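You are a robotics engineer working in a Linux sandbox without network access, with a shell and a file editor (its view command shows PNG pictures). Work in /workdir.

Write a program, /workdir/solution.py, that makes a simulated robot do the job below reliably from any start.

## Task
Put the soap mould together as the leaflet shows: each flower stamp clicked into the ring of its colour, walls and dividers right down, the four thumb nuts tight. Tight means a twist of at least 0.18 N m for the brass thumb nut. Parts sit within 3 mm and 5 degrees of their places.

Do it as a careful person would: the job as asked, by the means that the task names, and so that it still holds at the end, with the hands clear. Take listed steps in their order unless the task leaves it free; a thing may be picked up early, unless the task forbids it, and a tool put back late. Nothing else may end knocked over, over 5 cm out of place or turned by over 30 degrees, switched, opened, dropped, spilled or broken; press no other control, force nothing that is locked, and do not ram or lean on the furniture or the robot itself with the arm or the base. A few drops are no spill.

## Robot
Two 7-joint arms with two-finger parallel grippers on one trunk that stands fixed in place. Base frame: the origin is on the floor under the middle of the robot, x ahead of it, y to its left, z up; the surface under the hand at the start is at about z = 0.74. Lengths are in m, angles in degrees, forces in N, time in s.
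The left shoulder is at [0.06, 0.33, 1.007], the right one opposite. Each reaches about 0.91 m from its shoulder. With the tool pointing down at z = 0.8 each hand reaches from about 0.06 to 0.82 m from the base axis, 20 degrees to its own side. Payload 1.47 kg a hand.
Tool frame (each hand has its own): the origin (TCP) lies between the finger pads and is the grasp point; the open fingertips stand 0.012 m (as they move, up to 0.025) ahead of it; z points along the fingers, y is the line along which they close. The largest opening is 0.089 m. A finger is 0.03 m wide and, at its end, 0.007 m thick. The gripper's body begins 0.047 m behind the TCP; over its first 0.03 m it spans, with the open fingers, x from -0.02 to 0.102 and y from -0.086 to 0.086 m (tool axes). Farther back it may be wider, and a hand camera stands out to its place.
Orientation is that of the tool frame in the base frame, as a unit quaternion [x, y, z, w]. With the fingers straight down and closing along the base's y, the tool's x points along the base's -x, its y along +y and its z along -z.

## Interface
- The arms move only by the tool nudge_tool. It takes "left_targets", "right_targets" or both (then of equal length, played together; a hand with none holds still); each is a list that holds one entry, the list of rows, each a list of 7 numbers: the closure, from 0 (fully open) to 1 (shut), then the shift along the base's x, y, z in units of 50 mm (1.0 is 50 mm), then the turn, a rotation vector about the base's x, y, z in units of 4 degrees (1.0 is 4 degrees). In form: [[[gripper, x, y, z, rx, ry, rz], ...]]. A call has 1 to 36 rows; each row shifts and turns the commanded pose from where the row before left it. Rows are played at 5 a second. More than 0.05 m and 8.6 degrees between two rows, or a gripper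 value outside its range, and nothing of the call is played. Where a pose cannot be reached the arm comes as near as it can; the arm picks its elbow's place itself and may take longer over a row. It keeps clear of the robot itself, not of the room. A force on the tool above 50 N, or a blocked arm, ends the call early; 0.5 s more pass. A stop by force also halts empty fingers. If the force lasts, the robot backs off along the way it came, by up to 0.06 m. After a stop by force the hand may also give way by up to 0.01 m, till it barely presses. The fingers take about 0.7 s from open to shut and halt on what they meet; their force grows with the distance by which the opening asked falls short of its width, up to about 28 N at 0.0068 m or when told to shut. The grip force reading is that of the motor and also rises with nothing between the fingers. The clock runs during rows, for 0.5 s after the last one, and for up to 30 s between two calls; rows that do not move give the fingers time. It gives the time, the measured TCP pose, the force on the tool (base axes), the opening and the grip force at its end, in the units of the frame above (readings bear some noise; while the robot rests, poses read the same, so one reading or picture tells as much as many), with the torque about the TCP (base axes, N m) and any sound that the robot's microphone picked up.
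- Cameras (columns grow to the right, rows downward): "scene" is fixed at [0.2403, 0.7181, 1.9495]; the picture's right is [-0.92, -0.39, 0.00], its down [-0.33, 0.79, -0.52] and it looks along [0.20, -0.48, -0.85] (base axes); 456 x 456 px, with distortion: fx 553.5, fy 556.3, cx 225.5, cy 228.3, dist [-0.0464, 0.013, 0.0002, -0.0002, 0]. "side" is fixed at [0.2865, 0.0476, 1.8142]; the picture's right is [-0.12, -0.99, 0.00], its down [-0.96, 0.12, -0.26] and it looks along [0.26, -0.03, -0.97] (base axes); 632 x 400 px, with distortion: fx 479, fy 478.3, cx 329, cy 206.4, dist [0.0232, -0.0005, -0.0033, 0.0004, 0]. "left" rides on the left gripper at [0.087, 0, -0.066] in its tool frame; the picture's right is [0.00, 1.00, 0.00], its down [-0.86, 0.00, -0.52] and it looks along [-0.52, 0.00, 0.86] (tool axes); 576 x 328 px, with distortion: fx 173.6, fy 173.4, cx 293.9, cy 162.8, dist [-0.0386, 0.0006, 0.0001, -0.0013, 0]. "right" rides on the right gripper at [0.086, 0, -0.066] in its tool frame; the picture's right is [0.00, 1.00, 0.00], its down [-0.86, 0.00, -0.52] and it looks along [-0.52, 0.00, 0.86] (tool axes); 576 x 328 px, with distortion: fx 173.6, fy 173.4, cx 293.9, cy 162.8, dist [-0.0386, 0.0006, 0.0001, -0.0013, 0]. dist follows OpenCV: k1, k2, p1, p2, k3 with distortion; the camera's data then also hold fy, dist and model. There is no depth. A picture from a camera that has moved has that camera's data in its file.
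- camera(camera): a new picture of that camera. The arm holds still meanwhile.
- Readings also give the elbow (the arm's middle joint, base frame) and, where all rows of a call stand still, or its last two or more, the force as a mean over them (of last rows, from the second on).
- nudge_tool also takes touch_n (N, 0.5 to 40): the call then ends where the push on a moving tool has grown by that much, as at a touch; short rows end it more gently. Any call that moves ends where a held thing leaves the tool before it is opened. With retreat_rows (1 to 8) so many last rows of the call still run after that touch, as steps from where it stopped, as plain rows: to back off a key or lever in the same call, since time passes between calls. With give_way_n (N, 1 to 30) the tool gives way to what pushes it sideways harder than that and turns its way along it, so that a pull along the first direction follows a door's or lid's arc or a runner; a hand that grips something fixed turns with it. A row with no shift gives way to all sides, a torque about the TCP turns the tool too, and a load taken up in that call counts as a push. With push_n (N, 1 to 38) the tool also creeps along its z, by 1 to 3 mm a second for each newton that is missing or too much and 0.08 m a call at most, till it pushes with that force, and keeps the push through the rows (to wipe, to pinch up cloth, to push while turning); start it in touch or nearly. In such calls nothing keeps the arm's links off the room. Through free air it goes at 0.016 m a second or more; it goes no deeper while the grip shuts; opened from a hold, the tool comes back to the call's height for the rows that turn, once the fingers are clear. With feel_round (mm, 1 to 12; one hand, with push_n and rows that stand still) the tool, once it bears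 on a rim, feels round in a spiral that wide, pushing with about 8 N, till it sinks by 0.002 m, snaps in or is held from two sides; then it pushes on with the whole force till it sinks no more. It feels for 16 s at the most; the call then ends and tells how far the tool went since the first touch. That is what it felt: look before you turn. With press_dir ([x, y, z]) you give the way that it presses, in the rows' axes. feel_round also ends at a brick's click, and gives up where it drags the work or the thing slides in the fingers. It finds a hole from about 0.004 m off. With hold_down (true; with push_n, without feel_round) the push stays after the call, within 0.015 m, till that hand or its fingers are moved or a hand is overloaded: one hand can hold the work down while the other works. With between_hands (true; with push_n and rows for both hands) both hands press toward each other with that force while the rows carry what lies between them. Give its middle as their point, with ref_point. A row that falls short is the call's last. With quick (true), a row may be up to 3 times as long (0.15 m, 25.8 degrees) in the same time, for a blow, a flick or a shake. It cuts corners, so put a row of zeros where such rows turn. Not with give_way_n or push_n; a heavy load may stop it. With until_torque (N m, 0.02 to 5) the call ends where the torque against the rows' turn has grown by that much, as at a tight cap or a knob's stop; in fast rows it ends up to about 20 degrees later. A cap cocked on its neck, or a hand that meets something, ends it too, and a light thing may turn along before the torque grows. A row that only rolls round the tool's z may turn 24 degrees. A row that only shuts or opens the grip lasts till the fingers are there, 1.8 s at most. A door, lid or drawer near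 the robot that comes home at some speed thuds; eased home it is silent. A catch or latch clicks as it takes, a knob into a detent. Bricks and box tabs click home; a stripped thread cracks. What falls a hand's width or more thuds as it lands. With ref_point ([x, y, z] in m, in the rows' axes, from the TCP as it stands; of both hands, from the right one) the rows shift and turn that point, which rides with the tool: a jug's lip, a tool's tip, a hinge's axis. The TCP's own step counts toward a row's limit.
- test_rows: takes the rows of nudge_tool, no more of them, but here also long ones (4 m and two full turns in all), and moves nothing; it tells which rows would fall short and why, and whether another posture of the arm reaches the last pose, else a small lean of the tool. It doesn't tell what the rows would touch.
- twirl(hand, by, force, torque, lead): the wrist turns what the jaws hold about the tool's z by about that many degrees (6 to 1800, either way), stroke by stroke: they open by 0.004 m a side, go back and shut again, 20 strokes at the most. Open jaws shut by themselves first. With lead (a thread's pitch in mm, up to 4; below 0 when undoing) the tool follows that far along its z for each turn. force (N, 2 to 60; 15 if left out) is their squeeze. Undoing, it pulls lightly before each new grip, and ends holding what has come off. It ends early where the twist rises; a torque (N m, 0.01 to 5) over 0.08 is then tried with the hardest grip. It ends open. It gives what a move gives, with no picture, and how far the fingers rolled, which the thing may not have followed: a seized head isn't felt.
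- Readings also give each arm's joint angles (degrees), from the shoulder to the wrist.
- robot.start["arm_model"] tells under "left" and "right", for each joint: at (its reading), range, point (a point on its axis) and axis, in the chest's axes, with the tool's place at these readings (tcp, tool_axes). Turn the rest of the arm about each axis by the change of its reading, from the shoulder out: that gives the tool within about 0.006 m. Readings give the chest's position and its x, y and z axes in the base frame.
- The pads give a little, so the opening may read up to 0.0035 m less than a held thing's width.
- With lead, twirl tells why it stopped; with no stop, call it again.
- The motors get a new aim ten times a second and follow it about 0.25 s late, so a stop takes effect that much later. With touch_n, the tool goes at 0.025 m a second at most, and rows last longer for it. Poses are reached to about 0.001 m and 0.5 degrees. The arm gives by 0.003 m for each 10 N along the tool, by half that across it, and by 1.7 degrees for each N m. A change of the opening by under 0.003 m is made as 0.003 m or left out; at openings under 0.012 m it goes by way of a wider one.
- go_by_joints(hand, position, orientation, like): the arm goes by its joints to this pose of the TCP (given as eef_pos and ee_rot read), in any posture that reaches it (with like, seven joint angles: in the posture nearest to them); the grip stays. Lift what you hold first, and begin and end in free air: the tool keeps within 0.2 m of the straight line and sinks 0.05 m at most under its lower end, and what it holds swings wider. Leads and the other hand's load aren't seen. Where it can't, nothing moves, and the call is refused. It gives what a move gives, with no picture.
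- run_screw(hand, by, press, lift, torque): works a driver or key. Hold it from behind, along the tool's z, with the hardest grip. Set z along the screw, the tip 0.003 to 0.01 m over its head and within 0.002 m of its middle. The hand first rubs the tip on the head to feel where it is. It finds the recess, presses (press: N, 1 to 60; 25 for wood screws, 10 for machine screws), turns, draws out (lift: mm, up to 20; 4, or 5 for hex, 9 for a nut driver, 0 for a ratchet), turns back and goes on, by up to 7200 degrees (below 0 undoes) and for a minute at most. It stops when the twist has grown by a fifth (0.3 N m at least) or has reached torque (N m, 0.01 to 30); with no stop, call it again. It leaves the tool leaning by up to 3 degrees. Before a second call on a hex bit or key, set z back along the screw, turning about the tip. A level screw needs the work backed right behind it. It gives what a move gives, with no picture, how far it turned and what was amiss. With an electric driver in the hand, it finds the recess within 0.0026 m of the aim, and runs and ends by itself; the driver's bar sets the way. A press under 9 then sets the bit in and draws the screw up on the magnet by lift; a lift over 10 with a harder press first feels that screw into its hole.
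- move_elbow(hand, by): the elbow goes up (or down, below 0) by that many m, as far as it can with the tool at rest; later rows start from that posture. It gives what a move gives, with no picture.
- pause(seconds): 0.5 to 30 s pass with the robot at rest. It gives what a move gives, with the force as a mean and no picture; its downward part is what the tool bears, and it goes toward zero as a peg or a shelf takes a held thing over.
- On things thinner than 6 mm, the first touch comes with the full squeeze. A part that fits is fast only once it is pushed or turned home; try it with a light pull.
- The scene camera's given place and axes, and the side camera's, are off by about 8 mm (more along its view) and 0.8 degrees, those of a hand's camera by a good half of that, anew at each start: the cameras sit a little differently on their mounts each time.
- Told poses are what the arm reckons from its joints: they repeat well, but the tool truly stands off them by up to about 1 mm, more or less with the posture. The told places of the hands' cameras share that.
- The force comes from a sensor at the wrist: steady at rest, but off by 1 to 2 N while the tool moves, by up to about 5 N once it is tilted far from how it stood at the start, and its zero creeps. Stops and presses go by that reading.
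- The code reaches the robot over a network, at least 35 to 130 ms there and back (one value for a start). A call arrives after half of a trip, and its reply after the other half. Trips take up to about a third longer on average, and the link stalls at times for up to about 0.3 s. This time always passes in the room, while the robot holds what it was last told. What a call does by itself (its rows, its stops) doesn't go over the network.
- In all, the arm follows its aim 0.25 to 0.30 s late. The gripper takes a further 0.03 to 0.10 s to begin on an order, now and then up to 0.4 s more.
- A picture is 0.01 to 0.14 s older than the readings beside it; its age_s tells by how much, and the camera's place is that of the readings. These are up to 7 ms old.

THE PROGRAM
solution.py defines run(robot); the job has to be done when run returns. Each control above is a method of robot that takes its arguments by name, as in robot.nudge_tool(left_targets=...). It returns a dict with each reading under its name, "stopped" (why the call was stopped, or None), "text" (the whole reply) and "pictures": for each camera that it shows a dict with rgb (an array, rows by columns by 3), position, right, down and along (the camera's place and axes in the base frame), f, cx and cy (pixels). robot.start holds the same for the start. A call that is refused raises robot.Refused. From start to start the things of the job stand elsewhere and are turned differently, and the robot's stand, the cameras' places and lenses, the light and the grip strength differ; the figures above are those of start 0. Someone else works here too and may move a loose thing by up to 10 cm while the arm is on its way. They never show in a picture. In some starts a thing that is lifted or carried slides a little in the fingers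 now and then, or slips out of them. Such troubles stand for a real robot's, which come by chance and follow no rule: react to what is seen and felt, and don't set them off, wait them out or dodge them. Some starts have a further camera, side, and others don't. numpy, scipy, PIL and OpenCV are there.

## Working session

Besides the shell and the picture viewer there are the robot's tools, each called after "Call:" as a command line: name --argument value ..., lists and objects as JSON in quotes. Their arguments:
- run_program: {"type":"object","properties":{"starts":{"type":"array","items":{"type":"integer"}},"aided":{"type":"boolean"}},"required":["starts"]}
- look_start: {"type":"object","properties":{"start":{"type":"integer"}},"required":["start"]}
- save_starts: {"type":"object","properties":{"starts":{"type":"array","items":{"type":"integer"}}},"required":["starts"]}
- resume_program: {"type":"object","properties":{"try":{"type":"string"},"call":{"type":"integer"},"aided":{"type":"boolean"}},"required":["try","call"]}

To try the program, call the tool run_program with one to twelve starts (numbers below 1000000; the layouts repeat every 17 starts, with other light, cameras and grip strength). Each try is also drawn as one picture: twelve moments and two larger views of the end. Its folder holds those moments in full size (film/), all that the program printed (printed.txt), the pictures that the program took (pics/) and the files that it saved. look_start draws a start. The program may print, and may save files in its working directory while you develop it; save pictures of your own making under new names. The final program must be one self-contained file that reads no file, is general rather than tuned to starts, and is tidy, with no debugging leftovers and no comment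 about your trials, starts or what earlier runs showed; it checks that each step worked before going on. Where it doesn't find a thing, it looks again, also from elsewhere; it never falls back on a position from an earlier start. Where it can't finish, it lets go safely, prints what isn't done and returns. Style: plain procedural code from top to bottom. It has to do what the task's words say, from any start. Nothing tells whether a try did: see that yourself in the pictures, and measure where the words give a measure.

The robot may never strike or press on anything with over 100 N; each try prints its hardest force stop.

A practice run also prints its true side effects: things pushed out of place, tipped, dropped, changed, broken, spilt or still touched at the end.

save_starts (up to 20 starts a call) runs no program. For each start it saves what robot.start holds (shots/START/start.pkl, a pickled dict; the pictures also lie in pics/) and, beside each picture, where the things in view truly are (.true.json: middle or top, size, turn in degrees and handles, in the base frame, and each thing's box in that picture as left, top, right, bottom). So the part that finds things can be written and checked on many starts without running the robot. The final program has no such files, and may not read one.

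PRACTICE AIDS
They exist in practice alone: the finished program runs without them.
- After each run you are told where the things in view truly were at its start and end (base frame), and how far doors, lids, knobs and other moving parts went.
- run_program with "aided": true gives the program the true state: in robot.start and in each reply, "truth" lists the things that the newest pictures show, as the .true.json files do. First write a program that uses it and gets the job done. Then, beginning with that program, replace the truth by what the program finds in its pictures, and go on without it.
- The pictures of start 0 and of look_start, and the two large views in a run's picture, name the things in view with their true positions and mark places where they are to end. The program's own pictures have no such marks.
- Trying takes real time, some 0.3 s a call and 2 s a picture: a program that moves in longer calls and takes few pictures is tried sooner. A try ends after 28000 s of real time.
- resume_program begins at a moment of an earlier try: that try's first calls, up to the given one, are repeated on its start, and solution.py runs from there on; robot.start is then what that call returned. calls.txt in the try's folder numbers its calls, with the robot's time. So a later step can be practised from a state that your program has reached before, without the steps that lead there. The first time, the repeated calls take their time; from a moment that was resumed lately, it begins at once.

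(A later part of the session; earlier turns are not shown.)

```bash
cd /workdir && cat src/35_plan.py src/40_motion.py
```

```text
# ---------------------------------------------------------------- planning

def bearing(hand, T):
    """The direction from the shoulder to the wrist with the tool at T."""
    x, y, _ = apply(T, [0, 0, -0.247]) - SHOULDER[hand]
    return np.degrees(np.arctan2(y, x))


def stretch(hand, T):
    """How far from the shoulder the wrist's middle is with the tool at T."""
    out = apply(T, [0, 0, -0.247]) - SHOULDER[hand]
    along = out @ T[:3, 2]
    return np.hypot(along, norm(out - along * T[:3, 2]) - 0.076)


def drawn_in(hand, T):
    """T, shifted toward the shoulder as far as the arm's reach demands."""
    inward = (SHOULDER[hand] - T[:3, 3])[:2]
    while stretch(hand, T) > REACH:
        T = pose(*(0.002 * inward / norm(inward))) @ T
    return T


def strain(hand, T):
    """How awkward it is for this arm to work at T; infinite where it can't."""
    spare = abs(wrap(yaw_of(T) - bearing(hand, T)))
    if stretch(hand, T) > EASY_REACH or spare < 12 or T[1, 3] * SIDE[hand] < -0.2:
        return np.inf
    return max(0, 50 - spare) / 25 + max(0, stretch(hand, T) - 0.55) * 10


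def grips(part, any_grip):
    """Ways to take the part, as (cost, the tool's pose in its frame, opening); the best ones first.

    Without any_grip, only those with which it can be put in its place.
    """
    kind, thick = part["kind"], KINDS[part["kind"]]["thick"]
    x, y, z = KINDS[kind]["grip"]
    if kind == "board":
        return [(0, tool_pose(a, b, z, yaw), thick + 0.016) for a in (-0.0275, 0.0275) for b in (-0.04, 0.04) for yaw in (90, 270)]
    shifts = [0] if kind in ROUND + DIVIDERS else [0, -0.02, 0.02] + [-0.055, 0.055] * any_grip
    leans = [0] + [-10, 10, -20, 20, -30, 30, -40, 40] * any_grip
    rolls = [0] + [-2, 2, -4, 4, -6, 6] * (kind in DIVIDERS or any_grip and kind in ONE_WAY)
    found = []
    for yaw in range(0, 360, 15 if kind in ROUND else 180):
        for shift, lean, roll, margin in product(shifts, leans, rolls, (0.024, 0.012)):
            T = pose(y=y) @ pose(yaw=yaw) @ tool_pose(x + shift, 0, z, 0, lean) @ twist([0, 0, 0, np.radians(roll), 0, 0])
            lowest = min(apply(T, gripper_points(o))[:, 2].min() for o in (thick, thick + margin))
            cost = abs(shift) * 100 + abs(lean) / 5 + abs(roll) + (margin < 0.02)
            found.append((cost, raised(T, max(0, 0.0015 - lowest)), thick + margin))
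    return sorted(found, key=lambda grip: grip[0])


def grasps(part, any_grip):
    """The ways in which an arm can take the part where it lies, as (cost, hand, grip, opening)."""
    found = []
    for cost, grip, opening in grips(part, any_grip):
        T = part["pose"] @ grip
        strains = {hand: strain(hand, T) for hand in SIDE}
        if min(strains.values()) < np.inf and (len(found) < 40 or not any_grip):
            points = apply(T, gripper_points(opening))
            room = min(gap(points, others(part)), gap(points[-42:], [part]) if part["kind"] != "board" else 1)
            if room > 0.0015:
                found += [(cost + s + max(0, 0.01 - room) * 400, hand, grip, opening) for hand, s in strains.items() if s < np.inf]
    return sorted(found, key=lambda grasp: grasp[0])


def plan_fitting(part, places):
    """The best way to take the part and put it in one of the places: (hand, grip, opening, place), or None."""
    kind, plans = part["kind"], []
    turns = {"stamp": (0, 180), "nut": range(0, 360, 45)}.get(kind, (0, 180) if kind in DIVIDERS else (0,))
    for cost, hand, grip, opening in grasps(part, False):
        for place, turn in product(places, turns):
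            place = place @ pose(yaw=turn - (yaw_of(grip) if kind in ROUND else 0))
            T = state["board"]["pose"] @ place @ (untilted(grip) if kind in DIVIDERS else grip)
            total = cost + strain(hand, raised(T, KINDS[kind]["entry"])) + 0.3 * (hand != state["busy"])
            plans.append((total + abs(wrap(yaw_of(T) - yaw_of(part["pose"] @ grip))) / 300, hand, grip, opening, place))
    best = min(plans, key=lambda plan: plan[0], default=[np.inf])
    return best[1:] if best[0] < np.inf else None


def untilted(T):
    return tool_pose(*T[:3, 3], yaw_of(T))


def free_places(part, keep_off=()):
    """Poses on the table, the nearest first, where the part would have room round it."""
    cells = np.mgrid[0.3:0.7:0.02, -0.5:0.5:0.02].reshape(2, -1).T
    for x, y in cells[np.argsort(norm(cells - part["pose"][:2, 3], axis=1))]:
        for turn in (0,) if part["kind"] in ROUND else (0, -30, 30, -60, 60, 90):
            T = pose(x, y, TABLE, yaw_of(part["pose"]) + turn)
            points = outline(dict(part, pose=T))
            if (all(on_table(points + d) for d in ((-0.015, 0, 0), (0, 0.015, 0), (0, -0.015, 0), (0.015, 0, 0)))
                    and gap(points, others(part, T) + list(keep_off)) > 0.028):
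                yield T


def plan_shift(part, places=None, keep_off=()):
    """A way to put the part down on a free spot, from which it can be fitted if places are given.

    It is (hand, grip, opening, spot), or None.
    """
    ways, here = grasps(part, True), part["pose"]
    for spot in free_places(part, keep_off):
        usable = [way for way in ways if strain(way[1], spot @ way[2]) < 1.5]
        if usable:
            part["pose"] = spot
            good = places is None or plan_fitting(part, places)
            part["pose"] = here
            if good:
                return (*usable[0][1:], spot)


def places_of(kind):
    """Where parts of this kind belong, in the board's frame."""
    both_ends = {"side wall": pose(y=-STUD_Y), "end wall": pose(0.087, yaw=90),
                 "cross divider": pose(0.0275, yaw=90), "bar": pose(STUD_X, 0, WALL, 90)}
    if kind in both_ends:
        return [both_ends[kind], pose(yaw=180) @ both_ends[kind]]
    return {"stamp": [pose(x, y) for x, y in RINGS], "long divider": [pose()],
            "nut": [pose(x, y, WALL + BAR) for x, y in STUDS]}[kind]


def plan_board():
    """Where the board should stand for every place on it to be in reach, and the parts in its way there."""
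    board, options = state["board"], []
    loose = [b for b in state["bodies"] if b is not board and "place" not in b]
    points = [apply(inv(board["pose"]), outline(b))[:, :2] for b in loose]
    kinds = {b["kind"] for b in loose} - {"rack"}
    nearer = {kind: "left" if np.mean([b["pose"][1, 3] for b in loose if b["kind"] == kind]) > 0 else "right" for kind in kinds}
    for dx, dy in np.mgrid[-20:1, -16:17].reshape(2, -1).T / 100:
        T, cost = pose(dx, dy) @ board["pose"], 5 * np.hypot(dx, dy) + bool(dx or dy)
        for kind in kinds:
            x, y, z = KINDS[kind]["grip"]
            for place in places_of(kind):
                G = T @ place @ tool_pose(0, y, z + KINDS[kind]["entry"], 0)
                able = [hand for hand in SIDE if stretch(hand, G) < EASY_REACH - 0.004 - abs(x)]
                cost += np.inf if not able or kind in DIVIDERS and nearer[kind] not in able else \
                    (nearer[kind] not in able) * (0.3 if kind == "nut" else 1)
        if cost < np.inf and (not (dx or dy) or on_table(apply(T, [(x, y, 0) for x in (-0.095, 0.095) for y in (-0.07, 0.07)]))):
            way = np.linspace(0.1, 1, 10)[:, None, None] * (inv(board["pose"]) @ T)[:2, 3]
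            room = [(np.abs(p - way) - (0.13, 0.105)).max(2).min() for p in points]
            now = [(np.abs(p) - (0.13, 0.105)).max(1).min() for p in points]
            met = [b for b, r, n in zip(loose, room, now) if r < min(0.012, n - 0.002)]
            if not any(b["kind"] in DIVIDERS + ("rack",) for b in met):
                options.append((cost + sum(1 if b["kind"] in ROUND else 2 for b in met), T, met))
    if not options:
        raise Trouble("there is no spot for the board that brings all its places into reach")
    return min(options, key=lambda option: option[0])[1:]


# ---------------------------------------------------------------- moving the arms

def call(name, **arguments):
    try:
        reply = getattr(state["robot"], name)(**arguments)
    except state["robot"].Refused as refusal:
        raise Trouble(f"{name} was refused: {refusal}")
    if "left_eef_pos" in reply:
        state["reading"] = reply
    state["snapped"] |= "snap" in str(reply.get("heard"))
    return reply


def read(hand, name):
    return np.array(state["reading"][f"{hand}_{name}"], float)


def tool(hand):
    T = np.eye(4)
    T[:3, :3] = Rotation.from_quat(read(hand, "ee_rot")).as_matrix()
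    T[:3, 3] = read(hand, "eef_pos")
    return T


def look(hand):
    return make_shot(hand, call("camera", camera=hand)["pictures"][hand])


def route(start, goal, step, turn=None):
    """Poses from start to goal, with a rest there."""
    turn = wrap(yaw_of(goal) - yaw_of(start)) if turn is None else turn
    shift = (goal - start)[:3, 3]
    first, last = (untwist(inv(untilted(T)) @ T) for T in (start, goal))
    count = int(max(1, np.ceil(norm(shift) / step), np.ceil(np.hypot(turn, np.degrees(norm(last - first))) / 8)))
    return [tool_pose(*(start[:3, 3] + k * shift), yaw_of(start) + k * turn) @ twist(first + k * (last - first))
            for k in np.arange(1, count + 1) / count] + [goal]


def winding(hand, goal):
    """How far the tool turns to goal, the way round that keeps the wrist's last joint off its ends."""
    start = state["aim"][hand]
    now = bearing(hand, start) + 180 + SIDE[hand] * read(hand, "joint angles")[6]
    return bearing(hand, goal) + (yaw_of(goal) - bearing(hand, goal)) % 360 - now - wrap(yaw_of(start) - now)


def play(hand, poses, **options):
    """Sends the tool through these poses; tells why it stopped short, if it did."""
    for i in range(0, len(poses), 36):
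        rows = []
        for T in poses[i:i + 36]:
            aim = state["aim"][hand]
            turn = Rotation.from_matrix(T[:3, :3] @ aim[:3, :3].T).as_rotvec(degrees=True)
            rows.append([float(v) for v in (state["closure"][hand], *(T - aim)[:3, 3] / 0.05, *turn / 4)])
            state["aim"][hand] = T
        reply = call("nudge_tool", **{f"{hand}_targets": [rows]}, **options)
        if reply["stopped"] or "out of reach" in reply["text"]:
            state["aim"][hand] = tool(hand)
            return reply["stopped"] or "out of reach"


def move(hand, poses, **options):
    """A run through free air, as far out as the arm reaches."""
    poses = [drawn_in(hand, T) for T in poses]
    for _ in range(2):
        stopped = play(hand, poses, **options)
        state["aim"][hand] = tool(hand)
        miss = norm((tool(hand) - poses[-1])[:3, 3])
        if stopped or miss > 0.025:
            raise Trouble(f"the {hand} arm did not get to its place ({stopped})")
        if miss < 0.0015:
            break
        poses = route(tool(hand), poses[-1], 0.01)


def rise(hand, by):
    move(hand, route(state["aim"][hand], raised(state["aim"][hand], by), 0.015))


def travel(hand, goal, part=None):
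    """Goes to goal over all that is on the table, with the part if given; it crosses and turns short of the leaflet."""
    start, stops = state["aim"][hand], []
    for T in (start, goal):
        hang = 0.026 if part is None else T[2, 3] - outline(dict(part, pose=T @ part["held"]))[:, 2].min()
        above = at_height(T, max(T[2, 3], CLEAR_Z + hang))
        stops.append((above, pose(min(0, TURN_X - T[0, 3])) @ above))
    (a, b), (d, c) = stops
    move(hand, route(start, a, 0.02) + route(a, b, 0.04)[:-1] + route(b, c, 0.04, winding(hand, goal))[:-1]
         + route(c, d, 0.04) + route(d, goal, 0.02))


def set_posture(hand, goal):
    """Goes to goal by the joints, with the elbow up."""
    wound = (yaw_of(goal) - bearing(hand, goal)) % 360
    like = [-SIDE[hand] * bearing(hand, goal), 0, 0, 110, 0, 70, SIDE[hand] * (wound - 180)]
    call("go_by_joints", hand=hand, position=goal[:3, 3].tolist(), like=[float(q) for q in like],
         orientation=Rotation.from_matrix(goal[:3, :3]).as_quat().tolist())
    state["aim"][hand] = tool(hand)


def rest_pose(hand):
    return tool_pose(0.42, 0.42 * SIDE[hand], 1.04, 270 * SIDE[hand])


def use(hand):
    """Takes the other arm out of the way."""
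    if state["busy"] == OTHER[hand]:
        travel(OTHER[hand], rest_pose(OTHER[hand]))
    state["busy"] = hand


def settle(hand, goal):
    """Corrects the aim till the tool reads goal; a small hop gets each correction past the arm's dead band."""
    for _ in range(4):
        miss = untwist(inv(tool(hand)) @ goal)
        if norm(miss[:2]) < 0.0003 and abs(miss[2]) < 0.0007 and np.degrees(norm(miss[3:])) < 0.2:
            break
        aim = state["aim"][hand] @ twist(miss)
        stopped = play(hand, route(state["aim"][hand], raised(aim, 0.003), 0.01)[:-1] + [aim] * 2)
        if stopped:
            raise Trouble(f"the {hand} arm did not get to its place ({stopped})")


def set_opening(hand, width):
    state["closure"][hand] = float(np.clip(1 - width / WIDEST, 0, 1))
    play(hand, [state["aim"][hand]] * 2)


def bear_down(hand, force, floor):
    """Sinks in small steps, giving way sideways, till the tool bears with this force, is at floor or hears a snap."""
    zero, state["snapped"] = read(hand, "wrist_force"), False
    inward = (SHOULDER[hand] - tool(hand)[:3, 3])[:2]
    for _ in range(80):
        push = read(hand, "wrist_force") - zero
        if push[2] > force or tool(hand)[2, 3] < floor or state["snapped"]:
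            break
        step = np.clip((force - push[2]) * 0.0004, 0.0012, 0.004)
        aside = 0.0003 * push[:2] * (norm(push[:2]) > 1.2)
        if push[2] > 3:  # under a load the arm would wander outward
            aside += 0.35 * step * inward / norm(inward)
        if play(hand, [pose(*aside, -step) @ state["aim"][hand]]):
            break
    play(hand, route(state["aim"][hand], tool(hand), 0.01))
    state["aim"][hand] = tool(hand)
```

```bash
cd /workdir && cat src/50_job.py
```

```text
# ---------------------------------------------------------------- looking round

def look_from(hand, views):
    """Pictures from these views: (x, y, z, yaw), the yaw as for the left hand."""
    use(hand)
    shots = []
    for x, y, z, yaw in views:
        travel(hand, drawn_in(hand, tool_pose(x, y, z, yaw * SIDE[hand])))
        shots.append(look(hand))
    return shots


def look_over_table(hand):
    """Pictures of this hand's half of the table; each time from slightly different places."""
    dx, dy = 0.03 * np.sin(np.array([2.0, 1.1]) * state["troubles"])
    return look_from(hand, [(x + dx, (y + dy) * SIDE[hand], z, yaw) for x, y, z, yaw in TABLE_VIEWS])


def look_round_board(hand):
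    x, y = state["board"]["pose"][:2, 3]
    return look_from(hand, [(x, y, z, yaw) for z, yaw in BOARD_VIEWS])


def find_board(shots):
    """Finds the board for the first time and learns the cameras' colours and mounts; gives the near pictures."""
    for hand in SIDE:
        learn_table_tint(hand, [s for s in shots if s["hand"] == hand])
    for _, x, y, yaw in candidates(shots, "board", "brown", 2):
        state["board"], near, shares = {"kind": "board", "pose": pose(x, y, TABLE + BOARD, yaw)}, [], []
        for hand in (state["busy"], OTHER[state["busy"]]):
            near += look_round_board(hand)
            shares.append(calibrate(hand, [s for s in shots + near if s["hand"] == hand]))
        if min(shares) > 0.65:
            state["bodies"] = [state["board"]]
            state["rings"] = ring_colours(near)
            return near
    raise Trouble("the board is not to be seen")


def measure_mould(shots, groups=(), mounts=()):
    """Fits the board with what is on it, and any further groups; tells how well the pictures agree with it."""
    board = state["board"]
    set_mould(pose(*board["pose"][:2, 3], TABLE + BOARD, yaw_of(board["pose"])))
    fit(shots, [(mould(), board["pose"], (3, 3, 0.5, 0.01, 0.01, 1))] + list(groups), (6, 3, 2, 2), mounts)
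    shares, counts = np.array([agreement(shots, body) for body in mould()]).T
    return shares @ counts / max(counts.sum(), 40)


def find_board_again(shots):
    """Finds the board, which may have been moved."""
    before, results = state["board"]["pose"], []
    starts = [pose(x, y, TABLE + BOARD, yaw_of(before) + wrap(2 * (yaw - yaw_of(before))) / 2)
              for _, x, y, yaw in candidates(shots, "board", "brown", 2)]
    for start in [before] + starts:
        set_mould(start)
        fit(shots, [(mould(), start, (10, 10, 0.01, 0.01, 0.01, 3))], (10, 7))
        results.append((measure_mould(shots), state["board"]["pose"]))
    share, best = max(results, key=lambda result: result[0])
    set_mould(best if share > 0.6 else before)
    if share <= 0.6:
        raise Trouble("the board is not to be seen")


def survey():
    """Finds the board and all the loose parts anew."""
    first = state["busy"] or "left"
    shots = look_over_table(first) + look_over_table(OTHER[first])
    if state["bodies"]:
        find_board_again(shots)
    else:
        shots += find_board(shots)
    state["bodies"] = mould() + [b for b in state["bodies"] if b["kind"] == "rack"]
    for kind, colour, count in KIT:
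        find(shots, kind, colour, count - sum(b.get("colour") == colour for b in mould()))
    sort_dividers(shots)
    map_table(shots)


# ---------------------------------------------------------------- handling parts

def holds(hand, part):
    thick = KINDS[part["kind"]]["thick"]
    return max(thick - 0.006, 0.0012) < read(hand, "opening") < thick + 0.004


def take(hand, part, grip, opening):
    """Closes the fingers on the part, having seen on the way and at the last moment that it is there.

    It gives False, with the hand over the part, if that lies the other way round than was thought.
    """
    use(hand)
    set_opening(hand, opening)
    travel(hand, raised(part["pose"] @ grip, HOVER))
    yaw, shots = yaw_of(part["pose"]), []
    for last in (False, True):
        shots.append(look(hand))
        if part is state["board"]:
            share = measure_mould(shots[-1:])
        else:
            share = min(measure(shots, part, (6, 3, 2, 2)), agreement(shots[-1:], part)[0])
        if share < 0.55:
            raise Trouble(f"the {part['kind']} is not where it was")
        if abs(wrap(yaw_of(part["pose"]) - yaw)) > 90:
            return False
        if not last or norm((part["pose"] @ grip - tool(hand))[:3, 3]) > 0.0015:
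            move(hand, route(state["aim"][hand], part["pose"] @ grip, 0.005), touch_n=6)
    set_opening(hand, 0)
    if not holds(hand, part):
        raise Trouble(f"the fingers missed the {part['kind']}")
    part["held"] = inv(untilted(grip) if part["kind"] in DIVIDERS else grip)
    return True


def let_go(hand):
    set_opening(hand, read(hand, "opening") + 0.012)


def put_down(hand, part, spot):
    goal = spot @ inv(part["held"])
    travel(hand, raised(goal, 0.015), part)
    bear_down(hand, 4, goal[2, 3] - 0.01)
    let_go(hand)
    part["pose"] = pose((tool(hand) - goal)[0, 3], (tool(hand) - goal)[1, 3]) @ spot
    rise(hand, HOVER)


def shift_part(part, hand, grip, opening, spot):
    if take(hand, part, grip, opening):
        put_down(hand, part, spot)
        if measure([look(hand)], part, (6, 3, 2, 2)) < 0.55:
            raise Trouble(f"the {part['kind']} is not where it was put")


def shift_board(goal):
    """Slides the board to goal by two of its pegs."""
    board = state["board"]
    ways = [way for way in grasps(board, False) if strain(way[1], goal @ way[2]) < np.inf]
    if not ways:
        raise Trouble("the board is out of reach")
    _, hand, grip, opening = ways[0]
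    take(hand, board, grip, opening)
    stopped = play(hand, route(state["aim"][hand], (goal - board["pose"]) + state["aim"][hand], 0.005), touch_n=25)
    set_mould(tool(hand) @ board["held"])
    let_go(hand)
    rise(hand, HOVER)
    if measure_mould([look(hand)]) < 0.6 or stopped:
        raise Trouble("the board did not follow the hand")


def measure_load(hand, part):
    """Measures the held part and the mould in one picture; tells whether the mould is where it was."""
    shot, part["pose"] = look(hand), tool(hand) @ part["held"]
    spread = (2, 2, 2, 0.3, 0.3, 0.01) if part["kind"] in ROUND else (2, 0.5, 2, 0.2, 1.5, 0.5)
    share = measure_mould([shot], [([part], spread)])
    if not holds(hand, part) or agreement([shot], part)[0] < 0.5:
        raise Trouble(f"the {part['kind']} has slipped in the fingers")
    part["held"] = inv(tool(hand)) @ part["pose"]
    return share > 0.4


def line_up(hand, part, over):
    """Brings the held part to the pose over, which is in the board's frame."""
    board = state["board"]
    for looks in range(6):
        if not looks:
            travel(hand, raised(board["pose"] @ over, 0.008) @ inv(part["held"]), part)
        if not measure_load(hand, part):
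            raise Trouble("the board is not where it was")
        miss = untwist(inv(board["pose"] @ over) @ part["pose"])
        if norm(miss[:2]) < 0.0007 and abs(miss[2]) < 0.003 and np.degrees(norm(miss[3:])) < 0.7:
            return
        settle(hand, board["pose"] @ over @ inv(part["held"]))


def insert(hand, part, place):
    """Lowers the held part into its place; where it bears on something, it tries again a little aside."""
    kind, entry = part["kind"], KINDS[part["kind"]]["entry"]
    for x, y in ((0, 0), (0, 0), (0.0015, 0), (-0.0015, 0), (0, 0.0015), (0, -0.0015)):
        line_up(hand, part, place @ pose(x, y, entry + 0.006))
        home = (state["board"]["pose"] @ place @ inv(part["held"]))[2, 3] + entry * (kind == "nut")
        bear_down(hand, 3 if kind == "nut" else 10, home - 0.005)
        if kind not in ROUND and 0.002 < tool(hand)[2, 3] - home < entry - 0.008:
            bear_down(hand, 20, home - 0.005)
        if not holds(hand, part):
            raise Trouble(f"the {kind} has slipped out of the fingers")
        if tool(hand)[2, 3] - home < 0.004:
            return
        rise(hand, home + entry + 0.01 - tool(hand)[2, 3])
    raise Trouble(f"the {kind} does not go into its place")


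def click_in(hand, place):
    """Presses the stamp at this place home with the shut fingers."""
    top = (state["board"]["pose"] @ place)[2, 3] + STAMP + fingertip(0)
    rise(hand, top + 0.014 - tool(hand)[2, 3])
    set_opening(hand, 0)
    for _ in range(2):
        bear_down(hand, 43, top - 0.004)
        if state["snapped"]:
            return
    raise Trouble("the stamp did not click")


def tighten(hand):
    for _ in range(6):
        reply = call("twirl", hand=hand, by=1800, force=15, torque=0.25, lead=1.25)
        state["aim"][hand], state["closure"][hand] = tool(hand), float(1 - read(hand, "opening") / WIDEST)
        if reply["stopped"]:
            break
    if "torque asked" not in str(reply["stopped"]):
        raise Trouble(f"the nut did not come tight ({reply['stopped']})")


def check_seat(hand, part, place):
    """Looks whether the part sits in its place; from then on it counts as part of the mould."""
    part["pose"] = state["board"]["pose"] @ place
    shots = [look(hand)]
    measure_mould(shots, [([part], (1.5, 1.5, 2, 0.1, 0.1 if part["kind"] in ROUND else 1, 0.01 if part["kind"] in ROUND else 0.7))])
    off = untwist(inv(state["board"]["pose"] @ place) @ part["pose"])
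    if agreement(shots, part)[0] < 0.5 or np.abs(off[:3]).max() > 0.003 or np.degrees(norm(off[3:])) > 3:
        raise Trouble(f"the {part['kind']} does not sit right")
    part["place"], part["pose"] = place, state["board"]["pose"] @ place @ pose(*off[:2], 0, np.degrees(off[5]))


def fit_part(part, hand, grip, opening, place):
    if not take(hand, part, grip, opening):
        return
    origin = part["pose"]
    try:
        insert(hand, part, place)
    except Trouble:
        if holds(hand, part):
            put_down(hand, part, origin)
        raise
    if part["kind"] == "nut":
        tighten(hand)
    else:
        let_go(hand)
    if part["kind"] == "stamp" and not state["snapped"]:
        click_in(hand, place)
    rise(hand, 0.05)
    check_seat(hand, part, place)


# ---------------------------------------------------------------- the job

def open_places(kind, colour=None):
    """The places for this kind that are still empty; for a stamp, the rings of its colour."""
    taken = [b["place"][:3, 3] for b in mould() if b["kind"] == kind]
    return [place for i, place in enumerate(places_of(kind))
            if all(norm(place[:3, 3] - p) > 0.01 for p in taken)
            and (kind != "stamp" or colour in (None, state["rings"][i]))]


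def bring_board():
    """Brings the board to where both arms can work on it, clearing its way first."""
    goal, met = plan_board()
    for part in met:
        way = [dict(state["board"], pose=state["board"]["pose"] + k * (goal - state["board"]["pose"])) for k in (0.5, 1)]
        plan = plan_shift(part, keep_off=way)
        if plan is None:
            raise Trouble(f"a {part['kind']} is in the board's way")
        shift_part(part, *plan)
    if not np.allclose(goal, state["board"]["pose"], atol=0.005):
        shift_board(goal)


def advance(kind):
    """Fits a part of this kind, or shifts one to where it can be taken for that."""
    parts = sorted((p for p in loose() if p["kind"] == kind), key=lambda p: p["pose"][0, 3])
    for planner, action in ((plan_fitting, fit_part), (plan_shift, shift_part)):
        for part in parts:
            plan = planner(part, open_places(kind, part["colour"]))
            if plan:
                return action(part, *plan)
    raise Trouble(f"no {kind} can be taken" if parts else f"no {kind} is to be seen")


def withdraw():
    """Lets go and lifts the hand clear."""
    hand = state["busy"]
    if hand and tool(hand)[2, 3] < CLEAR_Z + 0.02:
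        if state["closure"][hand] == 1:
            let_go(hand)
        rise(hand, CLEAR_Z + 0.03 - tool(hand)[2, 3])


def assemble():
    for hand in SIDE:
        set_posture(hand, rest_pose(hand))
    while True:
        try:
            withdraw()
            survey()
            if len(mould()) == 1:
                bring_board()
            for kind in STEPS:
                for _ in range(16):
                    if open_places(kind):
                        advance(kind)
                if open_places(kind):
                    raise Trouble(f"the work on the {kind}s does not get on")
            return
        except Trouble as trouble:
            state["troubles"] += 1
            if state["troubles"] > 3:
                raise
            print(f"Looking again: {trouble}.")


def run(robot):
    state.update({"robot": robot, "reading": robot.start, "shapes": make_shapes(), "bodies": [], "table tint": {},
                  "mount": {hand: np.eye(4) for hand in SIDE}, "closure": {hand: 0.0 for hand in SIDE},
                  "busy": None, "snapped": False, "troubles": 0})
    state["aim"] = {hand: tool(hand) for hand in SIDE}
    try:
        assemble()
        print("The mould is assembled.")
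    except Trouble as trouble:
        left = [f"{len(open_places(kind))} x {kind}" for kind in STEPS if open_places(kind)] if state["bodies"] else STEPS
        print(f"Not finished: {trouble}. Still to be fitted: {', '.join(left)}.")
    try:
        withdraw()
        use(OTHER[state["busy"] or "left"])
    except Trouble as trouble:
        print(f"The hands are not back at rest: {trouble}.")
```

```bash
cd /workdir && cat dev/log.py dev/lib.py dev/crop.py dev/build.sh dev/t_sim.py dev/t_plan.py
```

```text
# ================= dev logging
import pickle, time, traceback
np.set_printoptions(precision=1,suppress=True,linewidth=250)
N=[0]; SKIP_TWIRL=False
def mm(T): return untwist(T)*([1000]*3+[57.296]*3)
def P(T): return '(%.1f %.1f %.1f y%.1f)'%(*(T[:3,3]*1000),yaw_of(T))
def note(*a): print('#%d t%.0f'%(N[0],state['reading']['t']),*a,flush=True)
def extra(r):
    return ' / '.join(l for l in r['text'].split('\n') if not l.startswith(('left_','right_','t:','chest','pictures','left joints','right joints'))).replace('; the commanded pose now lies on the row\'s line, as far along as the tool got','')[:400]
def hook(name):
    def deco(f):
        old=globals()[name]; globals()[name]=lambda *a,**k: f(old,*a,**k)
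    return deco
TRACE=[]
@hook('call')
def _(old,name,**k):
    N[0]+=1; r=old(name,**k); e=extra(r) if name!='camera' else ''
    h=state['busy'] or 'left'
    if e: note('   !',name,P(tool(h)),'o%.1f'%(read(h,'opening')*1000),e)
    TRACE.append((tool(h)[2,3]*1000,*read(h,'wrist_force')))
    return r
SH=[]
@hook('agreement')
def _(old,shots,b):
    r=old(shots,b); SH.append((b['kind'],r)); return r
@hook('measure')
def _(old,shots,b,reaches=(5,3,2)):
    T=b['pose']; SH.clear(); r=old(shots,b,reaches)
    if len(reaches)==4: note('   measure',b['kind'],mm(inv(T)@b['pose'])[[0,1,2,5]],*['%.2f/%d'%x for _,x in SH])
    return r
@hook('measure_mould')
def _(old,shots,groups=()):
    T=state['board']['pose']; Ts=[g[0][0]['pose'] for g in groups]; r=old(shots,groups)
    note('   mould',mm(inv(T)@state['board']['pose'])[[0,1,2,5]],'%.2f'%r,*['| %s %s %.2f/%d'%(g[0][0]['kind'],mm(inv(t)@g[0][0]['pose']),*agreement(shots,g[0][0])) for g,t in zip(groups,Ts)])
    return r
@hook('calibrate')
def _(old,h,shots):
    r=old(h,shots); note('calibrate',h,'%.2f'%r,mm(state['mount'][h]),P(state['board']['pose'])); return r
@hook('survey')
def _(old):
    t=time.process_time(); old(); note('survey cpu%.0f'%(time.process_time()-t),state['rings'][::2],*['%s %.0f,%.0f,%.0f;'%(b['kind'],*b['pose'][:2,3]*1000,yaw_of(b['pose'])) for b in state['bodies']])
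@hook('bear_down')
def _(old,h,force,floor):
    TRACE.clear(); z=read(h,'wrist_force'); old(h,force,floor); T=np.array(TRACE); T[:,1:]-=z
    note('   bear',force,'floor%.1f'%(floor*1000),'end',P(tool(h)),'side%.1f'%norm(T[:,1:3],axis=1).max(),'n%d'%len(T),' '.join('%.1f:%.0f'%(a,d) for a,b,c,d in T[-9:]))
def saver():
    pickle.dump({k:v for k,v in state.items() if k!='robot'},open('state%d.pkl'%N[0],'wb'))
@hook('fit_part')
def _(old,part,h,grip,o,place):
    note('== FIT',part['kind'],part['colour'],h,P(part['pose']),'->',P(state['board']['pose']@place),'grip',P(grip),'o%.0f'%(o*1000)); saver(); return old(part,h,grip,o,place)
@hook('shift_part')
def _(old,part,h,grip,o,spot):
    note('== SHIFT',part['kind'],h,P(part['pose']),'->',P(spot),'grip',P(grip),'tilt%.0f'%np.degrees(np.arccos(-grip[2,2]))); saver(); return old(part,h,grip,o,spot)
@hook('shift_board')
def _(old,goal):
    note('== BOARD',P(state['board']['pose']),'->',P(goal)); saver(); old(goal); note('   board at',P(state['board']['pose']))
@hook('holds')
def _(old,h,part):
    r=old(h,part)
    if not r: note('   NOT HELD o%.1f'%(read(h,'opening')*1000))
    return r
@hook('tighten')
def _(old,h):
    return old(h)
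_init=Trouble.__init__
def _t(self,*a): _init(self,*a); note('TROUBLE',*a,[f.name for f in traceback.extract_stack()[4:-1] if f.name not in('_','<lambda>')][-5:]); saver()
Trouble.__init__=_t
import glob,pickle,time,sys
src=''.join(open(f).read() for f in sorted(glob.glob('/workdir/src/*.py')))
exec(compile(src,'all_src','exec'))
from kin import truth
np.set_printoptions(precision=2,suppress=True,linewidth=170)
def reset():
    state.update(shapes=make_shapes(),bodies=[],mount={h:np.eye(4) for h in SIDE}); state['table tint']={}
def mm(T): return untwist(T)*([1000]*3+[57.296]*3)
def draw(s,bodies,sc=3,flip=True):
    im=cv2.resize(s['image'][:,:,::-1].clip(0,255).astype(np.uint8),None,fx=sc,fy=sc,interpolation=cv2.INTER_CUBIC)
    for b in bodies:
        E,uv,n=visible_edges(s,b)
        if not len(uv): continue
        off,g=seek_edges(s,E,uv,n,2)
        for p,o,gg in zip(uv,off,g):
            cv2.circle(im,tuple(np.rint(((p+.5)*sc-.5)*16).astype(int)),14,(255,0,0) if gg<=5 else (0,255,0) if abs(o)<.8 else (0,0,255),-1,cv2.LINE_AA,4)
    return im[::-1,::-1].copy() if flip else im
def tposes(T):
    out=[]
    for t in T:
        x,y,z=t['centre']; a=t['yaw']; n=t['name']
        k='board' if 'board' in n else 'side wall' if 'side' in n else 'end wall' if 'end' in n else 'bar' if 'bar' in n else 'long divider' if 'long div' in n else 'cross divider' if 'cross' in n else 'stamp'
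        P=pose(x,y,.76 if k=='board' else t['foot_top_z'][0],a)
        if k=='bar': P=P@pose(yaw=90)
        out.append((k,n,P))
    return out
from cam import load
def survey_shots(s):
    f=glob.glob(f'/workdir/runs/008_start{s}/survey.pkl')
    if f: return [make_shot(h,p) for h,p in pickle.load(open(f[0],'rb'))[0]]
    fs=[f for f in sorted(glob.glob(f'/workdir/runs/017_start{s}/pics/*.png')) if '/000_' not in f][:10]
    return [make_shot('left' if 'left' in f else 'right',load(f)) for f in fs]
STARTS=list(range(17,28))+[30,31,32,33]
def calibrated(s):
    reset(); shots=survey_shots(s)
    for h in SIDE: learn_table_tint(h,[q for q in shots if q['hand']==h])
    c=candidates(shots,'board','brown',1); b=dict(kind='board',pose=pose(c[0][1],c[0][2],.76,c[0][3])); state['bodies']=[b]; state['board']=b
    fit(shots,[([b],(20,20,.01,.01,.01,5))],(10,10,7,5,3,2,2),['left','right'])
    return shots
def runpics(run):
    d=glob.glob(f'/workdir/runs/{run}')[0]
    calls=[l.split() for l in open(d+'/calls.txt')]
    cams=[int(c[0]) for c in calls if c[3]=='camera']
    fs=sorted([f for f in glob.glob(d+'/pics/*.png') if '/000_' not in f],key=lambda f:int(f.split('/')[-1].split('_')[0]))
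    return dict(zip(cams,fs))
def runshot(run,n):
    f=runpics(run)[n]; return make_shot('left' if 'left' in f.split('/')[-1] else 'right',load(f))
def runstate(run,n):
    state.clear(); state.update(pickle.load(open(glob.glob(f'/workdir/runs/{run}')[0]+f'/state{n}.pkl','rb'))); state['shapes']=make_shapes()
def masked(s,bodies,sc=2):
    im=draw(s,bodies,sc,False); m=cv2.resize((~s['clear']).astype(np.uint8),None,fx=sc,fy=sc,interpolation=0)>0; im[m]=im[m]*.7+np.array([60,0,60]); return im[::-1,::-1].copy()
import sys,glob,cv2,numpy as np
from cam import *
def pics(run):
    d=glob.glob(f'/workdir/runs/{run}')[0]
    return sorted([f for f in glob.glob(d+'/pics/*.png') if 'left' in f or 'right' in f],key=lambda f:int(f.split('/')[-1].split('_')[0]))
def crop(f,X,r=40,size=320):
    p=load(f); u,v=proj(p,[X])[0]; im=cv2.copyMakeBorder(p['rgb'][:,:,::-1],300,300,300,300,0); u=int(np.clip(u,0,576))+300; v=int(np.clip(v,0,328))+300
    im=cv2.resize(im[v-r:v+r,u-r:u+r][::-1,::-1],(size,size),interpolation=cv2.INTER_CUBIC).copy(); cv2.putText(im,f.split('/')[-1][:-4],(3,14),0,.5,(0,0,255),1); return im
def sheet(ims,cols=4):
    while len(ims)%cols: ims.append(ims[0]*0)
    cv2.imwrite('/workdir/dev/v.png',np.vstack([np.hstack(ims[i:i+cols]) for i in range(0,len(ims),cols)]))
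#!/bin/sh
cd /workdir; cat src/*.py "$@" > solution.py; python3 -m py_compile solution.py
from lib import *
import os
log=[]
def fit_part(part,hand,grip,opening,place):
    state['busy']=hand
    T=part['pose']@grip; G=state['board']['pose']@place@grip
    tag=part['kind'][0]+part['kind'].split()[-1][0]+hand[0].upper()
    tilt=np.degrees(np.arccos(-T[2,2]))
    if tilt>.5: tag+='/%.0f'%tilt
    if opening-KINDS[part['kind']]['thick']<.02: tag+='n'
    sp=min(abs(wrap(yaw_of(X)-bearing(hand,X))) for X in (T,G))
    if sp<25: tag+='(sp%.0f)'%sp
    log.append(tag); part['place']=place; part['pose']=state['board']['pose']@place
def shift_part(part,hand,grip,opening,spot):
    state['busy']=hand; T=part['pose']@grip
    log.append('[%s %s %.2f,%.2f>%.2f,%.2f tilt%.0f]'%(part['kind'],hand[0],*part['pose'][:2,3],*spot[:2,3],np.degrees(np.arccos(-T[2,2])))); part['pose']=spot
def shift_board(goal):
    board=state['board']; ways=[way for way in grasps(board, False) if strain(way[1], goal @ way[2]) < np.inf]
    log.append('[BOARD %s %.0f,%.0f]'%(ways[0][1][0] if ways else 'NO WAY',*((goal-board['pose'])[:2,3]*100))); set_mould(goal)
import lib; lib.fit_part,lib.shift_part,lib.shift_board=fit_part,shift_part,shift_board
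for s in [int(a) for a in sys.argv[1:]] or range(17):
    if not os.path.exists(f'/tmp/world{s}.pkl'): continue
    state.update(pickle.load(open(f'/tmp/world{s}.pkl','rb'))); state['rings']='orange orange purple purple green green'.split(); log.clear(); t0=time.time()
    try:
        bring_board()
        for kind in STEPS:
            for _ in range(8):
                if open_places(kind): advance(kind)
    except Trouble as e: log.append('TROUBLE %s'%e)
    print(s,' '.join(log),'t%.0f'%(time.time()-t0),flush=True)
from lib import *
for s in [int(a) for a in sys.argv[1:]] or STARTS:
    t0=time.time(); shots=calibrated(s); state['busy']='left'; T=tposes(truth(s%17)); msg=''
    msg+=' cal %.2f %.2f'%tuple(calibrate(h,[q for q in shots if q['hand']==h]) for h in SIDE)
    for kind,col,n in KIT:
        f=find(shots,kind,col,n)
        if len(f)<n: msg+=' MISSING %s %s'%(kind,col)
        if kind=='cross divider':
            g=[notches_show(shots,d) for d in f]; f[int(np.argmax(g))]['kind']='long divider'; msg+=' %s %s'%(np.sort(g),np.array([agreement(nearest(shots,d['pose']),d)[0] for d in f]))
            x, y = np.mean([part["pose"][:2, 3] for part in f], 0); state["bodies"].append({"kind": "rack", "pose": pose(x, y, TABLE, yaw_of(f[0]["pose"]))})
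    for b in state['bodies']:
        if b['kind'] in('nut','rack'): continue
        e=min([(norm((P-b['pose'])[:2,3]),wrap(yaw_of(P)-yaw_of(b['pose']))) for k,nn,P in T if k==b['kind']])
        if e[0]>.008 or (b['kind'] in ONE_WAY[:2] and abs(e[1])>3): msg+=' OFF %s %.0f %.0f'%(b['kind'],e[0]*1000,e[1])
    map_table(shots); msg+=' '+''.join(c[0] for c in ring_colours(shots))
    pickle.dump({k:v for k,v in state.items()},open(f'/tmp/world{s%17}.pkl','wb'))
    print(s,s%17,msg,'t%.0f'%(time.time()-t0),flush=True)
```

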